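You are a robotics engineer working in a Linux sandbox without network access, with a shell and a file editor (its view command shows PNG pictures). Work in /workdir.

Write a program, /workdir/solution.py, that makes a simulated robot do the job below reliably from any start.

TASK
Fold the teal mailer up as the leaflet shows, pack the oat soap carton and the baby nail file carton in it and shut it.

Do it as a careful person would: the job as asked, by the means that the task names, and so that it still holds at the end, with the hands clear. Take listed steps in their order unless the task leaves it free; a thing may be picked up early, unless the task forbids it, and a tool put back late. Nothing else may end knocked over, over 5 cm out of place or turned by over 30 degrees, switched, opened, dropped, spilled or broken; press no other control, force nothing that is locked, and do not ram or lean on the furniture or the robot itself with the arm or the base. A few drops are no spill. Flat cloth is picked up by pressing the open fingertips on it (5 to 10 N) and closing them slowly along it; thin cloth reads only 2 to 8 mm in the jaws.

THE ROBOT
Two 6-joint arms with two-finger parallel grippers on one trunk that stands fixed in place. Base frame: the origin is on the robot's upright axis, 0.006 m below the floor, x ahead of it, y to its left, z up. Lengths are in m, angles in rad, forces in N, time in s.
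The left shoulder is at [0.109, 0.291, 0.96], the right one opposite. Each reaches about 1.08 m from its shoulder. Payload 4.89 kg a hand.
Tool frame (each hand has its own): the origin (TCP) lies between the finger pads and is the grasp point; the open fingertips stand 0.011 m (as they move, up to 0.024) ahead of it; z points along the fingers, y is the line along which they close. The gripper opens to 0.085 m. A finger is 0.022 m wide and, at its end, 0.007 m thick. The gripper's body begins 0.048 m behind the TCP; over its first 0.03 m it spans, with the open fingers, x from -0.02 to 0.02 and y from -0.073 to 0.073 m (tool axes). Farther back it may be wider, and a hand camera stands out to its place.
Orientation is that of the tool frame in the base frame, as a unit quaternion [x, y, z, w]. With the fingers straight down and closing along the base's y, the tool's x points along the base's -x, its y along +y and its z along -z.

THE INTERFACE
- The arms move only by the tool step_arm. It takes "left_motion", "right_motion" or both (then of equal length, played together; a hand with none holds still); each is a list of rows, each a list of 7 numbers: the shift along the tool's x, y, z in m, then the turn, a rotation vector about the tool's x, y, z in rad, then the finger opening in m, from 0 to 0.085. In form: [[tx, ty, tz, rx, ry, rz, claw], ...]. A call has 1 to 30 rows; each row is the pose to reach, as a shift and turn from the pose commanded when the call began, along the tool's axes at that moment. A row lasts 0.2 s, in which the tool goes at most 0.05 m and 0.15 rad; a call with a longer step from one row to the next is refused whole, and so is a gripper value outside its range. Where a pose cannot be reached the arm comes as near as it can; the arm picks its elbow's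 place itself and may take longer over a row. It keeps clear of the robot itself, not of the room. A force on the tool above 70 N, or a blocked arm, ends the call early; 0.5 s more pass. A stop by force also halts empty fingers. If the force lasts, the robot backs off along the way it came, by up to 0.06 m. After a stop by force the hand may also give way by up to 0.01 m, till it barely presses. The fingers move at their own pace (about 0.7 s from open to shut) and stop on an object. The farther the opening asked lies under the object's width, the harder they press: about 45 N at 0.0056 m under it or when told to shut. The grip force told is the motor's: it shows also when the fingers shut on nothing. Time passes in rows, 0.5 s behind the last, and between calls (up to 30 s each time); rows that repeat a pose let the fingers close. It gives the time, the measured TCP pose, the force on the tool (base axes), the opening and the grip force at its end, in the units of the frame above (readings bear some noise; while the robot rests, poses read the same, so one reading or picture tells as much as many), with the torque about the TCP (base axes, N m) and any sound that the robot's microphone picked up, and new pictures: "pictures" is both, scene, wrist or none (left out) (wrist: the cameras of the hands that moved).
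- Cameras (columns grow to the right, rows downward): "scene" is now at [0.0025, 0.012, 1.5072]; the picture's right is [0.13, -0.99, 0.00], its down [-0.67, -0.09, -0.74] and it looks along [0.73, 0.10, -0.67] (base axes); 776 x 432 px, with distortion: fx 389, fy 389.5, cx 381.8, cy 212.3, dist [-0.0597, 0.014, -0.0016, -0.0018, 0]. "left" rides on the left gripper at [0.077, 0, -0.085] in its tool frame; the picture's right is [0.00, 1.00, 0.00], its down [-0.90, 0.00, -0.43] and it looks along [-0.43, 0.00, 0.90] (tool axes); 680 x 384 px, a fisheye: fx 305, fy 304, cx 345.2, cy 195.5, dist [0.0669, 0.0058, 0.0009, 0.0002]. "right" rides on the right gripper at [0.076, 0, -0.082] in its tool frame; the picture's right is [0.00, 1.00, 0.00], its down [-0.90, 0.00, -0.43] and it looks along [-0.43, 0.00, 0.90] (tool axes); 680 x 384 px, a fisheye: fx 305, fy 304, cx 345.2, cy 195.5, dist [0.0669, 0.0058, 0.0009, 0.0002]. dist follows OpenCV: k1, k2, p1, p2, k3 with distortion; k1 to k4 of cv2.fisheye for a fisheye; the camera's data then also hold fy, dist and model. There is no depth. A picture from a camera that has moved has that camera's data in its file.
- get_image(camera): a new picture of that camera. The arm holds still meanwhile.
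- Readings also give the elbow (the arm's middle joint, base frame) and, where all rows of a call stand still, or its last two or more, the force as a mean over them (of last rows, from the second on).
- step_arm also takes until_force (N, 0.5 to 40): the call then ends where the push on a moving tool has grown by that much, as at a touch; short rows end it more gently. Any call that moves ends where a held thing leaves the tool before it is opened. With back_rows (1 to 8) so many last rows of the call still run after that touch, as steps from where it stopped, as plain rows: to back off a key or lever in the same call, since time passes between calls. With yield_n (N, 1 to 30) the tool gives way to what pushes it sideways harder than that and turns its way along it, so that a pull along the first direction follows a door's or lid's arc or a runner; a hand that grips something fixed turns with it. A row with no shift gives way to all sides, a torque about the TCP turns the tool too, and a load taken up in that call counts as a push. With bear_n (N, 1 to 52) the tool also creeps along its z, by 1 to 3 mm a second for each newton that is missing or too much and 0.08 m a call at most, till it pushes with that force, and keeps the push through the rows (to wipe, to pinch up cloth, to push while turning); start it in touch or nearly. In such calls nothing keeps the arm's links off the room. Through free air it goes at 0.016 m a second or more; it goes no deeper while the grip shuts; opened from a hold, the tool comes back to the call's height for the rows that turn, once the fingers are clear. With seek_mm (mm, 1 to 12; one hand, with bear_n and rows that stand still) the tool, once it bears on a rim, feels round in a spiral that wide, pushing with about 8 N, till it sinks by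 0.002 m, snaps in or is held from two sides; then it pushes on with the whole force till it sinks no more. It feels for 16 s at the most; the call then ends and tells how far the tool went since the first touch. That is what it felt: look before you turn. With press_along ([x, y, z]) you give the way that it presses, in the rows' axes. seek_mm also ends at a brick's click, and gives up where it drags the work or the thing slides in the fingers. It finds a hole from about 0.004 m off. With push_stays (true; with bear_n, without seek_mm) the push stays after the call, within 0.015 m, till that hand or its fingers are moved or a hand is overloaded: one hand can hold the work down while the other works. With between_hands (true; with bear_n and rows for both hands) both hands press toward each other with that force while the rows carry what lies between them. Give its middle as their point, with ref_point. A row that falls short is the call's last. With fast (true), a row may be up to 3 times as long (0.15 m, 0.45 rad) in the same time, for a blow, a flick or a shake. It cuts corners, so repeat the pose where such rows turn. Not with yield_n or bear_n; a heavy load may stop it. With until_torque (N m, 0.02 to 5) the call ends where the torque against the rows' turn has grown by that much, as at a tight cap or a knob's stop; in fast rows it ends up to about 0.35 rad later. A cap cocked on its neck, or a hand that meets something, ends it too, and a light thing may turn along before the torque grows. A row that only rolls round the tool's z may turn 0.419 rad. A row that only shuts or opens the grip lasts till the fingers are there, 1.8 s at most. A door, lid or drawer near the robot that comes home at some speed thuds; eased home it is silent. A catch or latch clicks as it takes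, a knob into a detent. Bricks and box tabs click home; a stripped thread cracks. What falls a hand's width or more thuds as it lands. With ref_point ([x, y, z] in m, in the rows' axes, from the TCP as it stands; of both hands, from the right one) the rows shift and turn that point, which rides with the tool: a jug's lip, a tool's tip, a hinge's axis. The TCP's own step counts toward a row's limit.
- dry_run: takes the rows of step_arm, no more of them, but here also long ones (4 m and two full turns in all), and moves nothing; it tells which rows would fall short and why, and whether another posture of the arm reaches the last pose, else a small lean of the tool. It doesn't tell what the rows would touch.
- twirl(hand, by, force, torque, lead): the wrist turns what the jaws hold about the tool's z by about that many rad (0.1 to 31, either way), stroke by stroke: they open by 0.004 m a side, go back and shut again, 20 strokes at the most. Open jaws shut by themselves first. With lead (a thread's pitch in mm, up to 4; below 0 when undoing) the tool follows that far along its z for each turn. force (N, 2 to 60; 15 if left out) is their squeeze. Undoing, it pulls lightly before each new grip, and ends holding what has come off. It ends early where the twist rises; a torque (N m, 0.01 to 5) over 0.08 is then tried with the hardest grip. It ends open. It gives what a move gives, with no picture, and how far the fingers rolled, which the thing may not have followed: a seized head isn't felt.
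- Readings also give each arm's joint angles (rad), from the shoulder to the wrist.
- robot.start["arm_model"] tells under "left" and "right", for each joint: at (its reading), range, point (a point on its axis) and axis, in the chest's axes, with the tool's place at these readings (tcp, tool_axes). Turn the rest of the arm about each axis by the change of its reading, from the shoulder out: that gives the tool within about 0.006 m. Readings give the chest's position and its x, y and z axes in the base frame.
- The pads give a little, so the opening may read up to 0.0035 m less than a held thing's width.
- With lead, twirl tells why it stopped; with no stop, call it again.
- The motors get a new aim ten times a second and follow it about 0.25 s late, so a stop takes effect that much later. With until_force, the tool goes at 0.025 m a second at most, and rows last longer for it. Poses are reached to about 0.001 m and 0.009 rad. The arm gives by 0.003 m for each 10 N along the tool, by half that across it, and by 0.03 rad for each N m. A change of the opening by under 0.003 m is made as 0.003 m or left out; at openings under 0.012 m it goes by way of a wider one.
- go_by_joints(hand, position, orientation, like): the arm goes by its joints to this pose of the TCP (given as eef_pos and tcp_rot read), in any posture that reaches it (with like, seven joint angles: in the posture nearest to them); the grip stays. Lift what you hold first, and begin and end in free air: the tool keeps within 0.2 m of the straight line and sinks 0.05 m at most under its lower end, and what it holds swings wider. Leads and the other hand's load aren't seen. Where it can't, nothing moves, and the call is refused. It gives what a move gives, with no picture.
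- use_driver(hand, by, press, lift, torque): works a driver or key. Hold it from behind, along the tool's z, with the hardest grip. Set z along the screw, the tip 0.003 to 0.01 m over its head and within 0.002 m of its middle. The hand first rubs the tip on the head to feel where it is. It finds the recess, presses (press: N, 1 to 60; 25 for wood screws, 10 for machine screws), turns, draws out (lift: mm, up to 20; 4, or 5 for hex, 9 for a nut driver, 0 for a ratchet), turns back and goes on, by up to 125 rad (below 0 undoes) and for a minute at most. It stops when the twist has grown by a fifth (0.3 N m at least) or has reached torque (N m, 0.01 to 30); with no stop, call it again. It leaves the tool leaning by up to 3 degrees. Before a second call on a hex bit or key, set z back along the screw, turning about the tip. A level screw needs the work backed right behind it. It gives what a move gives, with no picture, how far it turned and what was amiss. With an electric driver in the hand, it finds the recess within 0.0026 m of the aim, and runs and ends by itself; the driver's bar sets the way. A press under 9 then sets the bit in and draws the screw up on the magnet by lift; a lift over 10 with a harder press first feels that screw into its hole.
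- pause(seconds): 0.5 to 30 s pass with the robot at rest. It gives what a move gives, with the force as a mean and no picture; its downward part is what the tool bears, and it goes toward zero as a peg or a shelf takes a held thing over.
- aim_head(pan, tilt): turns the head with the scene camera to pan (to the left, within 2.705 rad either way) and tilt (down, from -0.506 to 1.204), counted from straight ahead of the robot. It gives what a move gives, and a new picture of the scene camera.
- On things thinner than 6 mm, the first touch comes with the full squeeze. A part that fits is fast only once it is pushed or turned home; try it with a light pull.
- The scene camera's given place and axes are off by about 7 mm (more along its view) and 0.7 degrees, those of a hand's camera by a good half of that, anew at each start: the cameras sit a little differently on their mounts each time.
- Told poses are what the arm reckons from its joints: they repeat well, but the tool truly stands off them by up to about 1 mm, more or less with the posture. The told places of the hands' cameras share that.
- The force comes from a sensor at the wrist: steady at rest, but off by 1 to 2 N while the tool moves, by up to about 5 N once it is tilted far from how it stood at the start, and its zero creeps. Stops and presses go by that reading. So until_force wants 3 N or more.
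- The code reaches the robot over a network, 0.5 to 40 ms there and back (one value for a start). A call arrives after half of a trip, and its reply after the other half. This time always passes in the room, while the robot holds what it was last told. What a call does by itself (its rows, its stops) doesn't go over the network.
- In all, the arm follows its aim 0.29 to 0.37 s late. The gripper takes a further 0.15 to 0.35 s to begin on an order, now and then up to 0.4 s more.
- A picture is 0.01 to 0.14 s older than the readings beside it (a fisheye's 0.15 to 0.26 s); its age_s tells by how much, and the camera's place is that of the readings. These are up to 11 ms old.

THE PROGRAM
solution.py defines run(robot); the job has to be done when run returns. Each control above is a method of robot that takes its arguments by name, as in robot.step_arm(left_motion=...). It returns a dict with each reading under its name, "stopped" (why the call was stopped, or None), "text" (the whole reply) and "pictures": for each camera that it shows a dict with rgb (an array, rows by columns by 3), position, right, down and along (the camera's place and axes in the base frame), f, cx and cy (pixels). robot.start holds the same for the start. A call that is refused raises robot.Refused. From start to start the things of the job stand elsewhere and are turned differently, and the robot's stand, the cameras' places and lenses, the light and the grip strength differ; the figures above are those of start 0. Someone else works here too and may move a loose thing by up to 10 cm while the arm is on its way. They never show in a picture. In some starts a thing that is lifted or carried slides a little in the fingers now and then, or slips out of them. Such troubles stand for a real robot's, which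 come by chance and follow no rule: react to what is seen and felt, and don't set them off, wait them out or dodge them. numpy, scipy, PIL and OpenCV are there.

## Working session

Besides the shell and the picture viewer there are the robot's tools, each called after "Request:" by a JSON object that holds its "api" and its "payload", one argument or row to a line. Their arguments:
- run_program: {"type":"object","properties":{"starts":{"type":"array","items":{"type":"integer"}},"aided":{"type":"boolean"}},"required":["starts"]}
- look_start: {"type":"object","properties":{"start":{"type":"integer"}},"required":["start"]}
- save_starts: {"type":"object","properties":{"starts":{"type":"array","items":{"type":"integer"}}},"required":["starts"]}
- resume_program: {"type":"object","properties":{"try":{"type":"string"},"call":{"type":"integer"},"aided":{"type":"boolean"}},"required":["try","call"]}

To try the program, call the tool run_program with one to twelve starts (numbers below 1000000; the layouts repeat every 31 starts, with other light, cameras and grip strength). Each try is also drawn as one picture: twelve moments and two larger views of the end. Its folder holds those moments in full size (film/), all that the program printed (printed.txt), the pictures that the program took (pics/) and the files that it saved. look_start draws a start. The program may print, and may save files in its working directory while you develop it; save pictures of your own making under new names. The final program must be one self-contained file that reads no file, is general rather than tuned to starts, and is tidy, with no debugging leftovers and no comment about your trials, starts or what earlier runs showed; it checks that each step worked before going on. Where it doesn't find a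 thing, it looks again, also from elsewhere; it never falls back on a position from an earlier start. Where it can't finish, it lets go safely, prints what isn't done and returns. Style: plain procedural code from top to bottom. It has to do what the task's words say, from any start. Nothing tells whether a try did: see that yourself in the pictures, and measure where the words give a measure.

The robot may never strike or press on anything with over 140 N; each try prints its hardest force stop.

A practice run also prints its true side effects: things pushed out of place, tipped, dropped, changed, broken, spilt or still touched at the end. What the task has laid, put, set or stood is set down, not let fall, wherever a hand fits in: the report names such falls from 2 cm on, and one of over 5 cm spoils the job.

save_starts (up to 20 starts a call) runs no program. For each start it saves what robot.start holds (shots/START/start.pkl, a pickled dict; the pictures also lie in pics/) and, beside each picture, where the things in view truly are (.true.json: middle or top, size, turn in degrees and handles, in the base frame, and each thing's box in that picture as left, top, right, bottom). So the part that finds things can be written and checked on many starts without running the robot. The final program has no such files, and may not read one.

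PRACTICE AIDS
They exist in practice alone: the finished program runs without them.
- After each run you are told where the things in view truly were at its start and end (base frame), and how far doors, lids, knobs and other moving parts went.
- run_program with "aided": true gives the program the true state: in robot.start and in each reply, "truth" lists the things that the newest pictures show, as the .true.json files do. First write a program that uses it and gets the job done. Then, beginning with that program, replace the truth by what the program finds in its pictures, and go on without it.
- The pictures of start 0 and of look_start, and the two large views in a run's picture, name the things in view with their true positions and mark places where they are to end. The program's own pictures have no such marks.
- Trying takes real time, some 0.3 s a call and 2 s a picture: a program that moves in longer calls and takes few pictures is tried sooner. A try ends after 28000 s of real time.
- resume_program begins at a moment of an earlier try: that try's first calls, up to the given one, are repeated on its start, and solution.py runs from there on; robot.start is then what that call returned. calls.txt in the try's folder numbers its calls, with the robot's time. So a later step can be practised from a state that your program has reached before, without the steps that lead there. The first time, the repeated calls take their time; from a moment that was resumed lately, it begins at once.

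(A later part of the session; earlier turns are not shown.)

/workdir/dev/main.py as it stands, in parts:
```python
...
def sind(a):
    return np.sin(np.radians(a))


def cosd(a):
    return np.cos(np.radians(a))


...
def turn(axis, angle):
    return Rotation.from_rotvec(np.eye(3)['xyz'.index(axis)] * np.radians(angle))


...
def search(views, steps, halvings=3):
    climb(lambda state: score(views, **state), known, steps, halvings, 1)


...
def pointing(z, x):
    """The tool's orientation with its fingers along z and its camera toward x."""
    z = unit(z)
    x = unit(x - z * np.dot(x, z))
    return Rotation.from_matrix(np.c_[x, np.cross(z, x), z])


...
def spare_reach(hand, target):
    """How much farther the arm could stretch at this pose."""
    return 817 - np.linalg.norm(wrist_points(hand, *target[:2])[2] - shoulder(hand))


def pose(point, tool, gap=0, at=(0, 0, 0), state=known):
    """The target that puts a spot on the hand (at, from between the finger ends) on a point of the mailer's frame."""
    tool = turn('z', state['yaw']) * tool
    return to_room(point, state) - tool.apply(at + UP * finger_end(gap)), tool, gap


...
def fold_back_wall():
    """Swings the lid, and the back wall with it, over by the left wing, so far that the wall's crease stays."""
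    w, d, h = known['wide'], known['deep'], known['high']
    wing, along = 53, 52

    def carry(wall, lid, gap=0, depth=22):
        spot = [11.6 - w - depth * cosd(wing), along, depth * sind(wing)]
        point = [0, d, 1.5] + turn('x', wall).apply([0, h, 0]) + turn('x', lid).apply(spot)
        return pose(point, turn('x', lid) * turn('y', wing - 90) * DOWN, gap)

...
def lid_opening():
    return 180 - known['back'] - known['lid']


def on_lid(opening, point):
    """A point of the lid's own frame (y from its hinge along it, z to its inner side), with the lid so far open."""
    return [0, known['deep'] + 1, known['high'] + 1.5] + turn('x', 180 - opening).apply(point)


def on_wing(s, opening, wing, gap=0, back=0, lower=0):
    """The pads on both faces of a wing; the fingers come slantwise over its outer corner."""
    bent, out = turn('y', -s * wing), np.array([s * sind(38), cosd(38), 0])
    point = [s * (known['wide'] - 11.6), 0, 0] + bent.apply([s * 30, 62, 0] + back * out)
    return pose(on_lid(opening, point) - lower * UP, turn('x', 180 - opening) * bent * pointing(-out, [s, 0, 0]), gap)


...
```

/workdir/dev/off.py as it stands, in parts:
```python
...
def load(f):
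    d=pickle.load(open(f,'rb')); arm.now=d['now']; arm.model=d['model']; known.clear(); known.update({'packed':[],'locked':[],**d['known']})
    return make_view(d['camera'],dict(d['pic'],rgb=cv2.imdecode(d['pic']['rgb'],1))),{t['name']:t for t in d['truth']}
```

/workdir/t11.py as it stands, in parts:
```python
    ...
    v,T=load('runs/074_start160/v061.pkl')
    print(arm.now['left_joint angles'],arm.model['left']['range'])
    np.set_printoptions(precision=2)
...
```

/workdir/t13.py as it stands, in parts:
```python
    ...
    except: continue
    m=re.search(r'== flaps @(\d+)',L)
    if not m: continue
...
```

```bash
cd /workdir && sed -n '/INJECTED/,$p' runs/087_start412/log.txt | cut -c1-170; echo; grep "INJECT\|FIND\|FAILED\|STOP\|push_mailer\|TRACK" runs/087_start413/log.txt | sed -n '/INJECTED/,$p' | cut -c1-150 | head -30
```

```text
INJECTED no squaring
139 roll_inner_wall:1039 l[-211.5 12.3 24.5] F[-0.1 1.9 0.9] g14.0/0.0 H46 
140 roll_inner_wall:1040 l[-93.3 13.3 90.8] F[-0.6 1.5 1.8] g60.0/0.5 H46 li=30 lt=6 lo=85 lbe=87 lfe=87
141 roll_inner_wall:1047 l[-78.7 13.2 81.3] F[-1.1 1. 4.5] g60.0/1.0 H46 li=39 lt=9 lo=88
142 roll_inner_wall:1047 l[-76.4 13. 73.1] F[-0.3 4. 3.7] g60.0/1.1 H46 lt=13 li=50
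143 roll_inner_wall:1047 l[-74.8 12.9 64. ] F[0.4 1.1 3.6] g60.0/1.1 H46 li=64
144 roll_inner_wall:1047 l[-74.9 13.2 57.8] F[-0.1 0.5 2.4] g53.2/0.8 H46 M[0. 0.4 1.4 -0. 0. ] li=81
145 roll_inner_wall:1047 l[-75.2 13.1 54.3] F[-0.3 0.1 2.3] g48.4/0.9 H45 li=89
146 roll_inner_wall:1047 l[-76.1 13.5 50.4] F[-0.2 0.1 2.4] g44.4/0.3 H46 li=99 lbe=89
147 roll_inner_wall:1047 l[-77.8 13.2 46.6] F[-0.2 0. 2.4] g39.6/0.3 H46 lt=10 li=110
148 roll_inner_wall:1047 l[-78.2 13.7 43.9] F[4.8 -0.3 5.3] g35.2/4.3 H46 lt=6 li=120 lfe=89
149 roll_inner_wall:1047 l[-78.5 13.4 42.3] F[0.4 0.7 0.4] g33.6/22.5 H46 STOP stopped in row 2 (left hand): the held thing left the tool lt=11
150 roll_inner_wall:1047 l[-78.8 13.3 42.3] F[10.2 -1.7 11.4] g33.2/20.5 H45 
151 roll_inner_wall:1047 l[-81.1 13.8 41.3] F[6.1 -2.1 11. ] g31.6/52.8 H43 M[-1. 0.4 1.4 -0. 0. ] lt=16
152 roll_inner_wall:1047 l[-81.7 14.1 41. ] F[16. 0.4 13.7] g30.4/59.7 H44 M[-2. 0.4 1.4 -0. 0. ] lt=24 li=114
153 roll_side:1062 l[-82.6 14.5 41.6] F[14.6 -2.9 19.4] g29.2/62.6 H44 lt=28
154 roll_side:1063 l[-82.8 14.6 41.6] F[12.8 -3.2 19.8] g29.2/62.4 H44 
155 seat_side:1074 l[-83.5 13.6 48.4] F[12.8 -15.8 58.7] g28.8/56.8 H45 M[-2. 1.4 1.4 -0. 0. ] li=112
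156 seat_side:1087 l[-83.5 13.7 48.3] F[-5.5 -16.2 59.3] g28.4/55.9 H46 lt=30
157 seat_side:1074 l[-83.5 13.8 48.5] F[12.8 -14.9 58. ] g28.4/57.0 H45 
158 seat_side:1087 l[-83.5 13.8 48.4] F[-5.6 -15.6 58.3] g28.4/55.2 H45 
159 seat_side:1074 l[-83.6 13.8 48.4] F[12.5 -14.9 56.3] g28.4/56.9 H45 
160 seat_side:1084 l[-83.7 15.9 48.7] F[-1.8 -2.3 5.9] g29.2/61.0 H21 STOP stopped in row 3 (left hand): the force on the tool passed its limit at 76 N (the readings are 
161 seat_side:1087 l[-83.7 17.2 48. ] F[-2.1 -6.2 60. ] g28.0/53.1 M[-2.9 4.5 1.4 -0. 0. ]
162 seat_side:1074 l[-83.9 17.1 48.1] F[11. -5.8 59.4] g28.0/54.4 front=69
163 seat_side:1084 l[-83.9 17.9 48.5] F[-0.5 -2.2 6. ] g28.8/58.8 STOP stopped in row 3 (left hand): the force on the tool passed its limit at 81 N (the readings are from
164 seat_side:1087 l[-84.5 18.8 48. ] F[0.6 -1. 58.2] g28.0/52.5 
165 seat_side:1074 l[-84.7 18.8 48.1] F[12.4 -3.1 56.5] g28.0/53.6 
166 seat_side:1084 l[-84. 19.4 48.9] F[-0.5 -2. 5.8] g28.8/58.6 STOP stopped in row 4 (left hand): the force on the tool passed its limit at 78 N (the readings are from a
167 seat_side:1087 l[-84.3 19.6 48.3] F[3. -0.3 55.6] g28.0/53.7 
FAILED sides Trouble('the left tabs did not click')

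INJECTED DROP [145.1 3. 82.7]
FIND right oat [147.7 -1. ] w50.0 [-0.2 -3.6 0.3 -2. -1. ]
352 push_mailer_aside:1232 l[-63. 22.1 45.4] F[0.5 0.9 -0.8] g0.0/54.9 
353 push_mailer_aside:1233 l[-105.1 21.8 45.3] F[0.7 0.4 -0.2] g0.0/54.9 M[-39.8 0.7 0.7 1. 0. ] file[-74.5 6.7 12.2 2. 0. ]
358 TRACK 0.04 M[0.2 -0.8 0.7 -0.2 0. ]
FIND left oat [184. -7.2] w52.2 [-0.6 0. -0.2 0.2 -2.8]
380 TRACK 0.09 M[1.3 -1.2 0.7 0.1 0. ]
383 carry_in:1293 l[32.8 11.7 18.8] F[-0.1 0.5 -0.7] g52.0/3.8 STOP soap[33.4 12.1 17.2 0.1 9. ]
FIND left oat [32.9 14. ] w53.2 [1.9 0.3 0.2 1.2 -1.2]
391 TRACK 0.05 M[0.2 -0.8 0.7 -0.3 0. ]
399 TRACK 0.05 M[-1.7 0.1 0.7 -0.4 0. ]
FAILED flaps Trouble('the left hand was stopped on its way')
```

```bash
cd /workdir && sed -n '/== flaps/,$p' runs/087_start413/log.txt | cut -c1-250; echo; grep "^1[567][0-9] " runs/087_start413/log.txt | sed -n '7,26p' | cut -c1-170; python3 - <<'E'
import glob,re,numpy as np
R=[]
for f in sorted(glob.glob('runs/0[78]*/log.txt')):
    L=[l for l in open(f) if re.search(r'roll_inner_wall|roll_side',l)]
    for h in 'lr':
        K=[re.search(r'F\[([^]]*)\] g([\d.]+)/([\d.]+)',l) for l in L if f' {h}[' in l]
        if len(K)<14: continue
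        F=np.array([[float(x) for x in k[1].split()]+[float(k[2]),float(k[3])] for k in K])
        R.append((f.split('/')[1],h,len(K),(F[2:-2,2]-F[1,2]).max(),F[2:-2,4].max(),F[-2,3],F[-2,4],F[-2,2]))
A=np.array([r[3:] for r in R]); print(len(A)); print(np.percentile(A,[5,50,90,97,100],axis=0).round(1))
for r in R:
    if r[4]>12 or r[5]>14 or r[3]>9: print(r)
E
```

```text
== flaps @388 t=683 real=1482
391 TRACK 0.05 M[0.2 -0.8 0.7 -0.3 0. ]
392 pinch_wing:1374 l[-158. 73. 172.8] F[1. 0.7 1.8] g64.3/0.2 left hand out of reach, : row 5 (row 5: joint 3 at its end (1 is at the shoulder); short by 0.04 m and 0.122 rad) 
393 pinch_wing:1374 l[-157.6 73.4 172.5] F[0.5 0.7 1.3] g64.3/0.0 left hand out of reach, : row 1 (row 1: joint 3 at its end (1 is at the shoulder); short by 0.04 m and 0.122 rad) 
394 pinch_wing:1374 l[-157.4 74.3 172.2] F[1. 1.4 1.5] g64.3/0.1 left hand out of reach, : row 1 (row 1: joint 3 at its end (1 is at the shoulder); short by 0.039 m and 0.122 rad) 
395 pinch_wing:1374 l[-156.5 74.4 171.8] F[1.3 1.3 1.3] g64.3/0.1 left hand out of reach, : row 1 (row 1: joint 3 at its end (1 is at the shoulder); short by 0.038 m and 0.122 rad) 
396 pinch_wing:1374 l[-156.6 74.4 171.9] F[1.1 1.3 1.3] g64.3/0.1 left hand out of reach, : row 1 (row 1: joint 3 at its end (1 is at the shoulder); short by 0.038 m and 0.122 rad) 
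397 pinch_wing:1374 l[-155.9 75.4 171.6] F[1.2 1.6 1.6] g64.3/0.1 left hand out of reach, : row 1 (row 1: joint 3 at its end (1 is at the shoulder); short by 0.038 m and 0.122 rad) 
399 TRACK 0.05 M[-1.7 0.1 0.7 -0.4 0. ]
400 pinch_wing:1376 l[-156.5 76.8 170.7] F[0.2 1.4 1. ] g64.3/0.1 left hand out of reach, : row 1 (row 1: joint 3 at its end (1 is at the shoulder); short by 0.017 m and 0.07 rad) 
401 pinch_wing:1376 l[-155. 77.7 170. ] F[0.2 1.1 0.3] g64.3/0.1 left hand out of reach, : row 1 (row 1: joint 3 at its end (1 is at the shoulder); short by 0.016 m and 0.07 rad) 
402 pinch_wing:1376 l[-154.4 78.3 169.1] F[0.3 1.5 0.3] g64.3/0.0 left hand out of reach, : row 1 (row 1: joint 3 at its end (1 is at the shoulder); short by 0.016 m and 0.07 rad) 
403 pinch_wing:1376 l[-153.6 78.6 168.5] F[-0. 2. 0.3] g64.3/0.1 left hand out of reach, : row 1 (row 1: joint 3 at its end (1 is at the shoulder); short by 0.015 m and 0.052 rad) 
404 pinch_wing:1376 l[-152.7 78.8 168.8] F[0.6 1.1 0.8] g64.3/0.0 left hand out of reach, : row 1 (row 1: joint 3 at its end (1 is at the shoulder); short by 0.015 m and 0.052 rad) 
405 pinch_wing:1376 l[-152. 80. 167.7] F[0.4 -0.1 1.7] g64.3/0.0 left hand out of reach, : row 1 (row 1: joint 3 at its end (1 is at the shoulder); short by 0.015 m and 0.052 rad) 
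FAILED flaps Trouble('the left hand was stopped on its way')

158 TRACK 0.02 M[0.4 -0.8 0.7 -0.2 0. ]
159 lift_off:635 r[94.8 -0.6 64.8] F[0.3 -0. -0.2] g28.8/0.0 front=73 back=70
160 square_walls:1008 r[95.7 -0.7 93.1] F[0.1 0.4 -0.2] g84.8/0.0 
163 TRACK 0.01 M[1. -0.6 0.7 -0.2 0. ]
164 square_walls:1011 r[96.2 -0.5 76.3] F[-0.1 0.3 -0.1] g84.8/0.0 
165 square_walls:1013 r[95.6 -0.5 66.3] F[0.6 0.1 1.5] g84.8/0.3 STOP 
166 square_walls:1016 r[95.1 0.3 65.2] F[1. 0.3 6.5] g78.4/2.0 front=77
167 square_walls:1016 r[95. -0.1 62.1] F[0.4 0.2 7.2] g69.1/2.3 front=85 back=80
168 square_walls:1016 r[95.1 0.5 61.2] F[-0.8 0.3 5.9] g64.8/1.3 front=88 back=82
169 square_walls:1016 r[95.2 -0.4 59. ] F[0.5 0. 7.2] g58.4/1.1 front=92 back=87
170 square_walls:1016 r[95.2 -0.7 58. ] F[0.1 -1.5 9.2] g53.6/1.7 M[0.9 1.4 0.7 -0.2 0. ] back=83
171 square_walls:1016 r[94.9 -0.9 56. ] F[0.8 -2.3 9. ] g49.3/1.9 M[0.7 7.4 0.7 -0.2 0. ] back=79
172 square_walls:1016 r[94.6 -1.2 51.2] F[0.2 -1.4 5.5] g40.8/1.7 M[0.4 17.4 0.7 -0.2 0. ] back=69 lfe=88
173 square_walls:1016 r[95.1 -1.5 49. ] F[-0.6 -2.1 6.1] g38.4/2.5 M[0.3 21.4 0.7 -0.2 0. ]
174 square_walls:1016 r[95.4 -0.1 48.2] F[1.2 0.3 10. ] g30.7/2.0 M[1.3 22.5 0.7 -1.2 0. ]
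177 TRACK 0.02 M[1.3 -0.4 0.7 -0.2 0. ]
178 lift_off:635 r[96. -21.9 63. ] F[0.3 0.4 1. ] g29.1/0.1 M[1.4 -1.4 0.7 -0.2 0. ] front=72 lfe=84
179 square_walls:1008 r[95.7 -0.1 92.7] F[0.1 0.2 -0.1] g84.8/0.0 
126
[[ 1.7  3.6  9.2  5.5  1.6]
 [ 3.4 10.4 12.  17.   4.5]
 [ 5.6 18.6 13.9 27.8  6.6]
 [ 6.5 26.7 15.4 34.3  8.2]
 [21.1 61.2 47.2 62.6 19.4]]
('070_start101', 'r', 16, np.float64(3.5), np.float64(18.5), np.float64(11.1), np.float64(11.3), np.float64(4.2))
('070_start120', 'r', 16, np.float64(3.6000000000000005), np.float64(18.8), np.float64(10.8), np.float64(17.1), np.float64(0.5))
('070_start121', 'l', 15, np.float64(6.1), np.float64(14.9), np.float64(14.1), np.float64(18.7), np.float64(7.2))
('070_start121', 'r', 15, np.float64(6.300000000000001), np.float64(14.1), np.float64(14.1), np.float64(31.8), np.float64(6.2))
('070_start123', 'r', 15, np.float64(2.7), np.float64(14.8), np.float64(9.2), np.float64(7.6), np.float64(5.1))
('070_start124', 'r', 15, np.float64(1.8), np.float64(20.8), np.float64(10.5), np.float64(4.7), np.float64(5.8))
('071_start132', 'r', 15, np.float64(2.0999999999999996), np.float64(20.0), np.float64(12.0), np.float64(24.4), np.float64(4.3))
('071_start151', 'l', 15, np.float64(4.3), np.float64(19.9), np.float64(13.3), np.float64(34.9), np.float64(6.1))
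('073_start159', 'l', 16, np.float64(3.0999999999999996), np.float64(22.6), np.float64(8.8), np.float64(54.2), np.float64(0.2))
('074_start157', 'l', 15, np.float64(5.0), np.float64(19.9), np.float64(12.5), np.float64(32.5), np.float64(5.4))
('074_start157', 'r', 15, np.float64(1.7000000000000002), np.float64(19.2), np.float64(12.8), np.float64(34.1), np.float64(6.6))
('074_start160', 'l', 15, np.float64(4.6), np.float64(13.2), np.float64(12.5), np.float64(29.5), np.float64(9.3))
('074_start160', 'r', 15, np.float64(5.9), np.float64(19.5), np.float64(13.2), np.float64(33.3), np.float64(6.1))
('074_start175', 'r', 15, np.float64(4.8), np.float64(15.2), np.float64(11.9), np.float64(20.5), np.float64(4.9))
('074_start180', 'r', 15, np.float64(1.6), np.float64(12.2), np.float64(11.9), np.float64(19.2), np.float64(5.7))
('074_start186', 'l', 16, np.float64(4.6), np.float64(9.1), np.float64(14.8), np.float64(26.3), np.float64(5.9))
('074_start186', 'r', 16, np.float64(3.4), np.float64(12.9), np.float64(14.0), np.float64(24.1), np.float64(3.3))
('074_start194', 'l', 15, np.float64(2.4000000000000004), np.float64(13.7), np.float64(13.0), np.float64(23.1), np.float64(5.0))
('079_start202', 'l', 15, np.float64(3.9), np.float64(17.7), np.float64(11.2), np.float64(15.3), np.float64(5.9))
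('083_start217', 'l', 17, np.float64(6.8), np.float64(13.3), np.float64(9.9), np.float64(10.6), np.float64(1.8))
('083_start227', 'r', 15, np.float64(2.0999999999999996), np.float64(17.6), np.float64(13.3), np.float64(20.7), np.float64(3.8))
('083_start241', 'l', 15, np.float64(8.4), np.float64(15.1), np.float64(18.8), np.float64(15.2), np.float64(7.3))
('083_start241', 'r', 16, np.float64(3.0), np.float64(6.6), np.float64(16.0), np.float64(19.7), np.float64(2.6))
('083_start243', 'l', 15, np.float64(4.2), np.float64(12.1), np.float64(12.3), np.float64(21.3), np.float64(5.4))
('083_start244', 'l', 16, np.float64(5.2), np.float64(15.5), np.float64(11.1), np.float64(25.8), np.float64(7.2))
('083_start244', 'r', 16, np.float64(5.699999999999999), np.float64(53.3), np.float64(11.6), np.float64(20.6), np.float64(6.2))
('084_start1001', 'l', 15, np.float64(3.4000000000000004), np.float64(12.9), np.float64(10.4), np.float64(29.7), np.float64(3.8))
('084_start1002', 'l', 15, np.float64(5.4), np.float64(13.7), np.float64(12.7), np.float64(23.6), np.float64(5.0))
('084_start1002', 'r', 15, np.float64(3.3), np.float64(14.0), np.float64(13.2), np.float64(26.1), np.float64(4.8))
('084_start1004', 'l', 15, np.float64(6.3999999999999995), np.float64(12.9), np.float64(13.6), np.float64(21.3), np.float64(8.6))
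('084_start1005', 'l', 15, np.float64(3.6), np.float64(15.1), np.float64(12.0), np.float64(37.7), np.float64(4.0))
('084_start1005', 'r', 15, np.float64(3.0), np.float64(18.4), np.float64(11.5), np.float64(27.2), np.float64(5.4))
('084_start1006', 'l', 16, np.float64(5.6), np.float64(15.5), np.float64(15.2), np.float64(20.5), np.float64(6.8))
('084_start1006', 'r', 15, np.float64(2.9), np.float64(15.1), np.float64(14.8), np.float64(19.2), np.float64(4.7))
('084_start1007', 'l', 15, np.float64(4.1), np.float64(15.3), np.float64(10.1), np.float64(14.4), np.float64(3.8))
('084_start1009', 'l', 16, np.float64(5.300000000000001), np.float64(17.4), np.float64(10.9), np.float64(11.7), np.float64(3.1))
('084_start1009', 'r', 15, np.float64(2.4000000000000004), np.float64(12.2), np.float64(10.9), np.float64(17.8), np.float64(2.9))
('084_start227', 'l', 15, np.float64(1.7), np.float64(14.1), np.float64(13.6), np.float64(20.2), np.float64(4.5))
('084_start227', 'r', 15, np.float64(5.0), np.float64(12.8), np.float64(14.0), np.float64(22.2), np.float64(6.1))
('086_start404', 'l', 15, np.float64(2.9), np.float64(20.4), np.float64(10.9), np.float64(30.3), np.float64(5.0))
('086_start404', 'r', 16, np.float64(4.5), np.float64(61.2), np.float64(10.4), np.float64(13.8), np.float64(3.9))
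('086_start407', 'l', 19, np.float64(21.099999999999998), np.float64(38.9), np.float64(47.2), np.float64(9.9), np.float64(9.5))
('086_start410', 'l', 16, np.float64(4.1), np.float64(15.4), np.float64(12.3), np.float64(28.3), np.float64(6.0))
('087_start410', 'l', 16, np.float64(4.3), np.float64(12.5), np.float64(11.9), np.float64(24.6), np.float64(5.9))
('087_start412', 'l', 16, np.float64(11.899999999999999), np.float64(59.7), np.float64(29.2), np.float64(62.6), np.float64(19.4))
```

```bash
cd /workdir && cat > t16.py <<'E'
from dev.off import *
import re
for f in sorted(sum([glob.glob(f'/workdir/runs/{a}*/log.txt') for a in sys.argv[1:]],[])):
    r=re.search(r'== flaps @(\d+)',open(f).read())
    if not r: continue
    n,k,aim,model,st=pickle.load(open(f.replace('log.txt',f's{int(r[1]):03d}.pkl'),'rb'))
    known.clear(); known.update(k); arm.now=st; arm.model=model
    w=max(12,known['left wing'])
    print(f.split('/')[-2],int(f.split('start')[1].split('/')[0])%31,'%.0f %.0f %.0f'%(known['x'],known['y'],known['yaw']),'open %.0f wing %.0f'%(lid_opening(),w),
      [round(spare_reach(LEFT,on_wing(-1,lid_opening(),w,64,b))) for b in (70,0)],[round(spare_reach(RIGHT,on_wing(1,o,ww,64,b))) for o,ww,b in ((90,12,70),(90,12,0),(100,94,0))],np.round(st['left_joint angles'],1).tolist())
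E
python3 t16.py 074 083 084 086 087; sed -n '/def choose_place/,/^def /p' src/50_place.py; grep -n "^def " src/50_place.py
```

```text
074_start157 2 682 178 -92 open 127 wing 23 [75, 112] [222, 204, 155] [-0.4, 0.3, 0.0, 1.7, 1.7, 1.2, -0.7]
074_start160 5 569 304 -80 open 132 wing 29 [197, 241] [199, 180, 133] [-0.7, 0.0, 0.0, 2.1, 1.7, 1.2, -0.9]
074_start164 9 664 183 -91 open 129 wing 24 [90, 127] [231, 213, 166] [-0.4, 0.3, 0.0, 1.8, 1.7, 1.2, -0.7]
074_start175 20 655 31 -98 open 128 wing 19 [52, 86] [331, 316, 274] [-0.1, 0.4, 0.0, 1.7, 1.8, 1.1, -0.6]
074_start180 25 626 158 -82 open 122 wing 22 [216, 244] [234, 223, 211] [-0.4, 0.1, 0.0, 2.1, 1.9, 1.1, -0.6]
074_start186 0 736 220 -87 open 122 wing 27 [78, 109] [135, 118, 88] [-0.4, 0.4, 0.0, 1.6, 1.7, 1.2, -0.7]
074_start190 4 652 255 -81 open 121 wing 26 [190, 221] [165, 148, 122] [-0.5, 0.2, 0.0, 2.0, 1.8, 1.2, -0.7]
074_start194 8 635 262 -79 open 127 wing 24 [179, 215] [162, 147, 128] [-0.6, 0.1, 0.0, 2.0, 1.8, 1.2, -0.7]
083_start216 30 672 391 -85 open 129 wing 32 [92, 131] [87, 62, 4] [-0.7, 0.4, 0.0, 1.7, 1.6, 1.2, -1.0]
083_start217 0 739 218 -86 open 126 wing 19 [40, 76] [123, 108, 86] [-0.4, 0.4, 0.0, 1.7, 1.7, 1.1, -0.7]
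083_start222 5 582 313 -80 open 129 wing 24 [188, 231] [181, 162, 119] [-0.7, 0.0, 0.0, 2.1, 1.7, 1.2, -0.9]
083_start233 16 604 274 -74 open 126 wing 21 [221, 258] [155, 144, 136] [-0.7, -0.0, 0.0, 2.2, 1.8, 1.2, -0.7]
083_start241 24 638 94 -94 open 126 wing 24 [118, 151] [308, 292, 247] [-0.2, 0.3, 0.0, 1.9, 1.8, 1.1, -0.6]
083_start243 26 725 160 -81 open 129 wing 24 [88, 118] [137, 128, 136] [-0.3, 0.3, 0.0, 1.8, 1.9, 1.1, -0.5]
083_start244 27 754 176 -78 open 129 wing 27 [82, 111] [84, 78, 99] [-0.3, 0.3, 0.0, 1.8, 1.9, 1.1, -0.4]
084_start1001 9 665 182 -91 open 124 wing 20 [108, 143] [231, 213, 166] [-0.4, 0.3, 0.0, 1.8, 1.7, 1.2, -0.7]
084_start1002 10 750 217 -93 open 125 wing 24 [13, 49] [149, 128, 80] [-0.4, 0.5, 0.0, 1.5, 1.6, 1.2, -0.8]
084_start1003 11 696 7 -90 open 122 wing 23 [102, 124] [253, 247, 253] [-0.1, 0.4, 0.0, 1.8, 1.9, 1.1, -0.4]
084_start1004 12 711 11 -98 open 125 wing 25 [29, 58] [279, 267, 240] [-0.1, 0.5, 0.0, 1.6, 1.8, 1.1, -0.5]
084_start1005 13 695 277 -82 open 126 wing 26 [110, 145] [117, 100, 75] [-0.5, 0.3, 0.0, 1.8, 1.7, 1.2, -0.7]
084_start1006 14 676 132 -84 open 130 wing 21 [106, 140] [208, 198, 193] [-0.3, 0.2, 0.0, 1.9, 1.9, 1.1, -0.5]
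084_start1007 15 610 227 -83 open 127 wing 19 [167, 206] [220, 205, 170] [-0.5, 0.1, 0.0, 2.0, 1.8, 1.2, -0.8]
084_start1009 17 662 80 -83 open 128 wing 25 [150, 178] [229, 224, 234] [-0.2, 0.2, 0.0, 2.0, 2.0, 1.1, -0.4]
084_start227 10 743 215 -92 open 126 wing 24 [16, 53] [155, 135, 87] [-0.4, 0.5, 0.0, 1.5, 1.6, 1.2, -0.8]
084_start247 30 684 369 -82 open 126 wing 25 [91, 130] [80, 58, 14] [-0.7, 0.3, 0.0, 1.7, 1.7, 1.2, -0.9]
086_start404 1 733 1 -97 open 126 wing 26 [19, 45] [255, 243, 227] [-0.1, 0.5, 0.0, 1.5, 1.8, 1.1, -0.5]
086_start405 2 680 177 -92 open 125 wing 27 [100, 134] [226, 208, 158] [-0.4, 0.3, 0.0, 1.7, 1.7, 1.2, -0.7]
087_start407 4 646 260 -82 open 127 wing 23 [148, 185] [169, 152, 123] [-0.6, 0.2, 0.0, 2.0, 1.8, 1.2, -0.8]
087_start410 7 641 170 -88 open 125 wing 24 [147, 181] [246, 230, 191] [-0.4, 0.2, 0.0, 1.9, 1.8, 1.2, -0.7]
087_start413 10 773 253 -94 open 130 wing 23 [-50, -9] [118, 94, 38] [-0.4, 0.6, 0.0, 1.3, 1.6, 1.2, -0.8]
3:def begin(robot):
10:def clear_view(*hands):
16:def survey():
32:def finger_room():
37:def tray_clearance(outline, state=known):
41:def from_edge(point):
46:def along_edge(sideways, inward, skew=0):
53:def best_place(outline, work, inwards):
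68:def places_between(*stops):
77:def measure_blank(scene, views):
92:def in_corner(stance, clear, z, place=known, gap=44):
99:def over_corner(stance):
103:def corner_cost(stance):
111:def slide_blank(scene):
138:def lay_blank_ready():
```

```bash
cd /workdir && cat > t17.py <<'E'
from dev.off import *
import re
from lay import joints
def on_wing2(s, opening, wing, slant, gap=0, back=0, lower=0):
    bent, out = turn('y', -s * wing), np.array([s * sind(slant), cosd(slant), 0])
    point = [s * (known['wide'] - 11.6), 0, 0] + bent.apply([s * 30, 62, 0] + back * out)
    return pose(on_lid(opening, point) - lower * UP, turn('x', 180 - opening) * bent * pointing(-out, [s, 0, 0]), gap)
for f in sorted(sum([glob.glob(f'/workdir/runs/{a}/log.txt') for a in sys.argv[1:]],[])):
    r=re.search(r'== flaps @(\d+)',open(f).read())
    n,k,aim,model,st=pickle.load(open(f.replace('log.txt',f's{int(r[1]):03d}.pkl'),'rb'))
    known.clear(); known.update(k); arm.now=st; arm.model=model
    w=max(12,known['left wing'])
    print(f.split('/')[-2],[[round(spare_reach(LEFT,on_wing2(-1,lid_opening(),w,sl,64,b))) for b in (70,0)] for sl in (38,44,50,56,62)],[round(spare_reach(RIGHT,on_wing2(1,lid_opening(),12,38,64,b))) for b in (70,0)])
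E
python3 t17.py 087_start413 086_start404 084_start1002 084_start1004 083_start217 2>&1 | tail -7; sed -n '1,160p' src/50_place.py
```

```text
083_start217 [[40, 76], [62, 94], [84, 112], [106, 131], [128, 150]] [-70, -49]
084_start1002 [[13, 49], [34, 67], [55, 85], [77, 103], [99, 121]] [-28, -13]
084_start1004 [[29, 58], [56, 80], [83, 102], [110, 124], [137, 146]] [83, 107]
086_start404 [[19, 45], [47, 68], [75, 91], [104, 114], [132, 136]] [54, 79]
087_start413 [[-50, -9], [-31, 7], [-10, 24], [11, 42], [32, 60]] [-75, -59]
# ---------------------------------------------------------------- laying the blank ready

def begin(robot):
    arm.robot, arm.now, arm.model = robot, robot.start, robot.start['arm_model']
    arm.aim = {hand: measured(hand) for hand in (LEFT, RIGHT)}
    known.clear()
    known.update(dict.fromkeys(HINGES, 0.), wide=93.3, deep=56.5, high=63., locked=[], packed=[])


def clear_view(*hands):
    """Takes these arms out of the head camera's view of the table."""
    height = max(arm.robot.start[f'{hand}_eef_pos'][2] for hand in (LEFT, RIGHT)) * 1000
    travel({hand: [(np.array([450, -SIDE[hand] * 560, height]), turn('z', -90) * DOWN, 84)] for hand in hands})


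def survey():
    """Finds the blank, the table's near edge and the tray."""
    clear_view(LEFT, RIGHT)
    pan, tilt = arm.now['head pan, tilt']
    for more_pan, more_tilt in ((0, 0), (-.3, .1), (.3, .1), (-.7, 0), (.7, 0), (0, -.2)):
        if more_pan or more_tilt:
            arm.robot.aim_head(pan=pan + more_pan, tilt=min(1.2, tilt + more_tilt))
        view, = take_views('scene')
        if find_blank(view):
            known['edge'] = find_table_edge(view)
            known['tray'] = find_tray(view, known['edge']) if known['edge'] else None
            if known['tray'] is not None:
                return view
    raise Trouble('the flat mailer, the table edge and the tray were not all found')


def finger_room():
    """Where a finger may have to come down beside the right flap, allowing for the mailer's creep under the folding."""
    return [[known['wide'] + 2 * known['high'] + 40, y, 0] for y in (-25, 0, 25, 50)]


def tray_clearance(outline, state=known):
    return -max(cv2.pointPolygonTest(known['tray'], point[:2].tolist(), True) for point in to_room(outline, state))


def from_edge(point):
    """How far in from the table's near edge a point of the room lies."""
    return (point[:2] - known['edge'][0]) @ known['edge'][1]


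def along_edge(sideways, inward, skew=0):
    """A place for the mailer: so far to the left of where it is, so far in from the table's edge, and square to it."""
    way, here = known['edge'][1], np.array([known['x'], known['y']])
    x, y = here + way * (inward - from_edge(here)) + sideways * np.array([-way[1], way[0]])
    return dict(x=x, y=y, z=known['z'], yaw=np.degrees(np.arctan2(way[1], way[0])) - 90 + skew)


def best_place(outline, work, inwards):
    """The nearest place, clear of the tray, where the hands reach these (hand, point, tool) of the work to come."""
    places = []
    for sideways in range(-220, 201, 10):
        for inward in inwards:
            for skew in range(-12, 9, 4):
                place = along_edge(sideways, inward, skew)
                spare = min(spare_reach(hand, pose(point, tool, state=place)) for hand, point, tool in work)
                places.append((min(spare, 90) - abs(sideways) / 10 - abs(skew) + inward / 5, place))
    for _, place in sorted(places, key=lambda entry: -entry[0]):
        if tray_clearance(outline, place) > 15:
            return place
    raise Trouble('there is no room for the mailer beside the tray')


def places_between(*stops):
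    places = []
    for a, b in zip(stops, stops[1:]):
        count = int(max(np.hypot(b['x'] - a['x'], b['y'] - a['y']) / 12, abs(b['yaw'] - a['yaw']) / 4))
        places += [{key: a[key] + (b[key] - a[key]) * share for key in ('x', 'y', 'z', 'yaw')}
                   for share in np.linspace(0, 1, count + 2)[1:]]
    return places


def measure_blank(scene, views):
    """Fits the blank's place and size, and how the cameras sit, to all these views. Tells whether they agree."""
    search(views[:2], dict(x=8, y=8, z=8, yaw=2))
    spreads = dict(x=30, y=30, z=30, yaw=5)
    for camera in (LEFT, RIGHT, 'scene'):
        spreads.update(zip(mount_keys(camera), (8, 8, 20, .8, .8, .8) if camera == 'scene' else (4, 4, 6, .5, .5, .5)))
    refine(views + [scene], spreads, (20, 14, 9, 5))
    if refine(views + [scene], dict(spreads, **dict.fromkeys(('wide', 'deep', 'high'), len(views) / 4)), (5, 3, 3)) < .7:
        return False
    known['edge'] = find_table_edge(scene) or known['edge']
    tray = find_tray(scene, known['edge'])
    known['tray'] = known['tray'] if tray is None else tray
    return covers([scene])


def in_corner(stance, clear, z, place=known, gap=44):
    """A pad, so far clear of the card, in the inside corner between a side wall and an ear at this end."""
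    s, end, heading, lean = stance
    point = [s * (known['wide'] + 50 + 11 * sind(heading) + clear), end * (known['deep'] + 2 + 11 * cosd(heading) + clear), z]
    return pose(point, turn('z', s * end * heading) * turn('y', s * lean) * DOWN, gap, (0, -s * gap / 2, 0), place)


def over_corner(stance):
    return in_corner((*stance[:3], stance[3] + 14), 12, 125, gap=84)


def corner_cost(stance):
    s, _, heading, lean = stance
    spare = min(spare_reach(HAND[s], target) for target in (in_corner(stance, 12, 0), over_corner(stance)))
    tcp, tool, gap = in_corner(stance, 12, 0)
    inward = from_edge(tcp + tool.apply([0, -s * gap / 2, finger_end(gap)]))
    return 10 * max(0, 15 - spare) + 3 * max(0, 25 - inward) + lean + heading / 6


def slide_blank(scene):
    """Cages the blank between two fingers, set in opposite inside corners of it, and slides it to its best place."""
    w, d, h = known['wide'], known['deep'], known['high']
    outline = [[*point, 0] for panel in pattern(known).values() for point in panel[3]] + finger_room()
    work = [(LEFT, [-w, 2 * d + h + 10, 30], turn('y', -8) * DOWN), (LEFT, [-45, 18, 100], DOWN), (RIGHT, [w, 0, 100], DOWN)]
    cages = [{hand: min(((s, s * end, heading, lean) for heading in (0, 45, 90) for lean in range(8, 45, 4)), key=corner_cost)
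              for s, hand in HAND.items()} for end in (-1, 1)]
    cage = min(cages, key=lambda cage: sum(map(corner_cost, cage.values()))).items()
    travel({hand: [over_corner(stance)] for hand, stance in cage})
    if not measure_blank(scene, take_views(LEFT, RIGHT)):
        return None
    goal = best_place(outline, work, [d + 38])
    ways = [places_between(known, goal)]
    for sideways in (0, 40, 80, 120):
        stop = along_edge(sideways, d + 45)
        ways.append(places_between(known, dict(stop, yaw=known['yaw']), dict(stop, yaw=goal['yaw']), goal))
    way = max(ways, key=lambda way: min(12, *(tray_clearance(outline, place) for place in way[len(way) // 8:])))
    travel({hand: [in_corner(stance, 12, 20)] for hand, stance in cage})
    table = {}
    for hand, stance in cage:
        touch_down(hand, in_corner(stance, 12, -20))
        table[hand] = where(hand, (0, -SIDE[hand] * 22, 0))[2] - .9
    travel({hand: [in_corner(stance, 0, table[hand], place) for place in [known, *way, goal, goal]]
            + [in_corner(stance, 8, z, goal) for z in (table[hand] + 3, 120)] for hand, stance in cage})
    return goal


def lay_blank_ready():
    """Brings the blank to where both arms reach it, with its front wall standing out over the table's edge."""
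    scene = survey()
    for _ in range(4):
        goal = slide_blank(scene)
        scene = survey()
        if not goal or np.hypot(goal['x'] - known['x'], goal['y'] - known['y']) > 25:
            continue
        views = []
        for (x, y, z), heading, lean in (
                ((130, -20, 190), 0, 8), ((170, 30, 160), 90, 12), ((170, -40, 110), 45, 15), ((200, -80, 180), 15, 30)):
            travel({hand: [pose([s * x, y, z], turn('y', s * lean) * turn('z', s * heading) * DOWN, 84)]
                    for s, hand in HAND.items()})
            views += take_views(LEFT, RIGHT)
        if (measure_blank(scene, views) and abs(goal['yaw'] - known['yaw']) < 5
                and abs(from_edge(to_room([0, 0, 0])) - known['deep'] - 38) < 9):
            return
    raise Trouble('the blank did not slide to where it can be folded')
```

```bash
cd /workdir && for f in runs/07[1349]*/log.txt runs/08[3467]*/log.txt; do sed -n '/== home/,$p' $f | grep -m1 -B1 "let_wing_go.* r\[" | sed 's/soap\[[^]]*\]//; s/file\[[^]]*\]//; s/^[0-9]* [a-z_]*:[0-9]* [lr]\[[^]]*\]//' | tr '\n' '|' | sed "s#^#$(echo $f | cut -d/ -f2) #"; echo; done | grep . | cut -c1-200
```

```text
071_start103  F[-1.9 -0.3 3.1] g56.9/0.3 M[0.1 -1.2 0.3 0.3 0. ]  tuck=71| F[1.7 -2. 0.4] g13.9/0.1 M[-0. -0.2 0.3 0.3 0. ] rw=87|
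071_start122  F[1.9 0.4 1.7] g57.1/1.2 M[-1.2 -1.8 0.5 -0.1 0. ] tuck=73| F[-1.5 -2.1 -5.1] g14.0/0.0 rw=87|
071_start124  F[-2.5 1.1 1.4] g56.7/0.5 tuck=73| F[-4.5 -1.3 7.5] g14.1/0.0 M[-0.7 -0.4 1.8 -0.1 0. ] rw=87|
071_start131  F[-1.6 -0.9 2.6] g57.6/1.1 M[-1.7 -1.7 1.3 0.2 0. ] tuck=73| F[-1.5 0.6 -0.3] g14.0/0.2 M[-2.7 -1.7 1.3 0.2 0. ] rw=87|
071_start132  F[-3.9 1.8 2.8] g56.8/0.4 M[-1.2 -3.3 0.5 1.2 0. ] tuck=73| F[-0.4 -2.6 -0.1] g14.0/0.1 M[-1. -2.3 0.5 1.2 0. ] rw=87|
071_start151  F[-1.1 0.7 1.9] g56.8/0.8 M[-0.6 -1.5 -0.1 0.4 0. ]  tuck=72| F[1.9 -1.1 1. ] g14.0/0.0 rw=87|
071_start152  F[-0.6 0.1 3.7] g57.6/0.6 tuck=71 lt=93| F[2. -0.3 0.2] g13.9/0.2 rw=87|
071_start3  F[-2.1 0.9 2.3] g56.9/0.1 M[-0.5 -3.3 1.1 1.6 0. ]  tuck=73| F[0.2 -0.5 1. ] g14.0/0.0 M[-0.6 -2.3 1.1 1.6 0. ] rw=87|
071_start6  F[-1.8 1.1 3.2] g57.1/0.9 tuck=71| F[2.4 -0.1 -1.5] g13.9/0.0 rw=87|
073_start122  F[1.8 0.5 1.9] g57.1/0.9 M[-1.3 -1.6 0.9 0.6 0. ] tuck=72| F[-1.6 -2.4 -5.5] g14.0/0.1 M[-1.2 -0.6 0.9 0.6 0. ] rw=87|
073_start124  F[-2.9 0.7 2.3] g57.5/0.7 tuck=71| F[-5.1 -3.4 7.7] g14.1/0.1 M[0.5 -0.8 1.8 -0. 0. ] rw=87|
073_start137  F[-0.6 0.7 1.7] g57.7/0.7 tuck=71| F[2.3 -1.1 1.5] g14.1/0.1 M[-0.5 -0.3 2. 0.3 0. ] rw=87|
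073_start154  F[-0.3 1.1 1.4] g56.8/0.6 M[-1.6 -0.6 0.6 0.1 0. ] tuck=72| F[1.6 1.1 0.2] g14.0/0.0 rw=87|
073_start159  F[-1.7 0.3 3.6] g57.2/0.6 M[-1.4 -1.3 1.2 -0. 0. ] tuck=72| F[1.3 1.3 -3.2] g14.0/0.2 M[-2.4 -0.3 1.2 1. 0. ] rw=87|
073_start164  F[-0.6 1.1 2.9] g57.5/0.9 M[-0.9 -1. 1.5 0.7 0. ] tuck=72| F[1.6 -2.8 -0.4] g14.0/0.2 rw=87|
073_start166  F[-0.9 0.3 1.9] g57.1/0.1 M[-1.1 -0.8 0.8 0.4 0. ] tuck=70| F[1.7 -1.2 1.2] g13.9/0.0 rw=87|
073_start172  F[-1.6 -0.2 2.3] g57.1/0.5 tuck=72| F[-0.6 0.4 0.9] g14.0/0.0 rw=87|
074_start157  F[-3.2 1.3 2.2] g56.8/1.3 M[-0.6 -1.3 0.9 0.3 0. ] tuck=72| F[-0.9 -1.7 -2.1] g14.1/0.0 rw=88|
074_start160  F[-1.4 1.1 4.2] g57.1/0.1 M[0.2 -0.9 1.4 0.7 0. ] tuck=72| F[-2.4 -1.7 0.2] g13.9/0.1 M[-0.8 -0.8 1.4 0.7 0. ] rw=87|
074_start164  F[0.2 1.2 1.6] g57.3/0.3 tuck=70| F[1.6 -3.1 -0.4] g14.0/0.0 rw=87|
074_start175  F[-2.7 2.2 1.4] g56.8/1.0 M[-1.1 -1.5 1.8 0.9 0. ] tuck=73| F[2.1 -3.4 0.7] g13.9/0.1 M[-1.1 -1.5 1.8 1.9 0. ] rw=87|
074_start180  F[-0.8 -0.2 3.5] g57.7/0.2 tuck=71| F[-1.2 -0.4 -0.1] g14.0/0.0 rw=87|
074_start186  F[-1.8 0.5 1.4] g57.7/0.2 M[0. -1.1 -0.2 0.4 0. ] tuck=70| F[3.9 -1.5 1.9] g14.0/0.0 M[0. -2.1 -0.2 0.4 0. ] rw=87|
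074_start190  F[0.7 1.2 1.8] g58.1/1.0 M[-0.2 -1.9 0.3 0.9 0. ] tuck=71| F[1.5 -4.2 -0.3] g13.9/0.1 M[-0.2 -0.9 0.3 0.9 0. ] rw=87|
074_start194  F[-4.2 1.7 3.9] g57.2/1.0 M[-1.5 -1.6 1.7 1. 0. ] tuck=72| F[2.5 0.1 -0.9] g14.0/0.1 M[-1.5 -1.6 0.7 1. 0. ] rw=87|
079_start202  F[-1.8 -0.8 1.6] g57.1/0.5 tuck=70| F[0.1 -0.8 -2.6] g13.9/0.0 M[0.6 0.5 -0.4 -1.2 0. ] rw=87|
079_start210  F[0. -0.5 2.1] g57.2/1.1 tuck=72| F[0. -2.6 1. ] g14.0/0.0 rw=87|
083_start216  F[-0.7 0.5 2.2] g57.7/0.3 M[-0.2 -1.9 1.2 1.2 0. ] tuck=72| F[0.9 -1.6 -2.1] g13.9/0.0 rw=87|
083_start217  F[-2.4 2.1 7.5] g57.1/1.6 M[-1.4 -1.4 1.7 0.5 0. ] tuck=70| F[1.2 -0.2 -1. ] g13.9/0.2 M[-1.8 2.6 1.7 2.5 0. ]   tuck=66 lid=39 rw=88|
083_start222  F[-2.5 0.3 6.3] g56.8/1.3 tuck=72| F[3.2 -0.3 0.6] g14.0/0.1 rw=87|
083_start233  F[-1.9 0.3 2.7] g57.3/0.6 M[-0.5 -1.5 0. 0.3 0. ] tuck=70| F[0.2 1.9 -1.1] g14.0/0.0 M[-0.4 -0.5 0. 0.3 0. ] rw=87|
083_start241  F[-1.6 2.2 1.6] g56.8/0.2 tuck=70| F[0.8 -0.7 2.2] g14.0/0.0 M[0.6 -2. 1. 0.8 0. ] rw=87|
083_start243  F[0.3 -0.1 2. ] g57.1/0.7 M[0.6 -0.7 0.7 0.3 0. ] tuck=71| F[-2.3 -0.6 -0.8] g14.0/0.1 rw=87|
083_start244  F[-3.3 0.8 5.7] g56.7/1.3 tuck=69| F[-1.1 1.6 -1.8] g14.0/0.1 rw=88|
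084_start1001  F[-1.2 0.3 1.9] g56.9/0.5 M[-1.1 -1.4 0.9 0.1 0. ]  tuck=71| F[-0.8 -2.2 1.8] g14.0/0.0 M[-1.2 -0.4 0.9 0.1 0. ] rw=87|
084_start1002  F[-1.7 0.1 2.2] g56.9/1.1 M[-0.5 -2.9 -0.3 0.8 0. ] tuck=71| F[4.2 -2.6 4.8] g13.9/0.1 M[-0.6 -1.9 -0.3 0.8 0. ]  rw=87|
084_start1003  F[-0.1 0.6 3.3] g56.9/0.9 tuck=72| F[4.5 -5.9 -0.9] g14.0/0.2 M[-0.7 -0.7 0.9 1. 0. ] rw=87|
084_start1004  F[-1.2 -1. 3.2] g57.2/1.0 tuck=71| F[-0.4 -2.5 0.5] g14.0/0.2 M[-1.1 -1.7 0.2 0.2 0. ] rw=87|
084_start1005  F[-3.4 -0.1 2.2] g57.5/0.4 M[-1.4 -1.7 1. 0.6 0. ] tuck=69| F[0.6 0.6 1.3] g14.0/0.1 M[-0.4 -1.8 1. 0.6 0. ] rw=87|
084_start1006  F[-1.8 1.4 4.4] g57.6/1.0 M[-0.3 -1.7 0.9 0.2 0. ] tuck=70| F[2.1 -4.8 -0.9] g14.0/0.1 M[-0.3 -1.7 0.9 1.2 0. ] rw=87|
084_start1007  F[-3.5 -0. 6.8] g57.7/2.3 M[0.3 -1.5 2.2 0.8 0. ] tuck=69| F[-0.9 -1.1 -2.4] g14.0/0.1 M[8.9 4.1 2.2 -6.2 0. ]   tuck=59 lid=42 rw=88|
084_start1009  F[-1.5 1.2 2.1] g56.8/0.2 tuck=71| F[1.9 -4.4 0.1] g13.9/0.0 rw=87|
084_start227  F[-0.8 1.2 3. ] g57.7/0.9 tuck=71| F[1.6 -0.4 1. ] g14.0/0.1 M[0.3 -0.3 1.7 -0. 0. ] rw=87|
084_start247  F[-1.7 0.1 3.5] g57.7/1.2 M[-0.9 -2.7 1. 0.8 0. ]  tuck=71| F[-2.6 -1.5 -0.4] g14.0/0.1 M[-0.9 -0.7 1. -0.2 0. ] rw=87|
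086_start404  F[2.4 -1.7 2.7] g57.2/1.0 tuck=71| F[0.4 0.1 -0.3] g14.0/0.0 rw=87|
086_start405  F[-1.8 0.3 4.2] g57.2/0.8 tuck=72| F[1.8 -2. 1.9] g14.0/0.1 rw=87|
087_start407  F[-2.3 -1.5 4.4] g56.8/1.1 M[-0.4 -2.4 0.1 1.1 0. ] tuck=70| F[-2.2 1.4 0.3] g14.4/1.9 M[36.7 -4.1 0.1 -10.9 0. ]   rw=86|
087_start410  F[-2.1 2.1 3.4] g57.7/1.0 M[-0.4 -2.5 -0.8 1. 0. ] tuck=70| F[-3.2 -1. -2.5] g14.0/0.1 M[-0.5 -1.5 -0.8 1. 0. ] rw=87|
```

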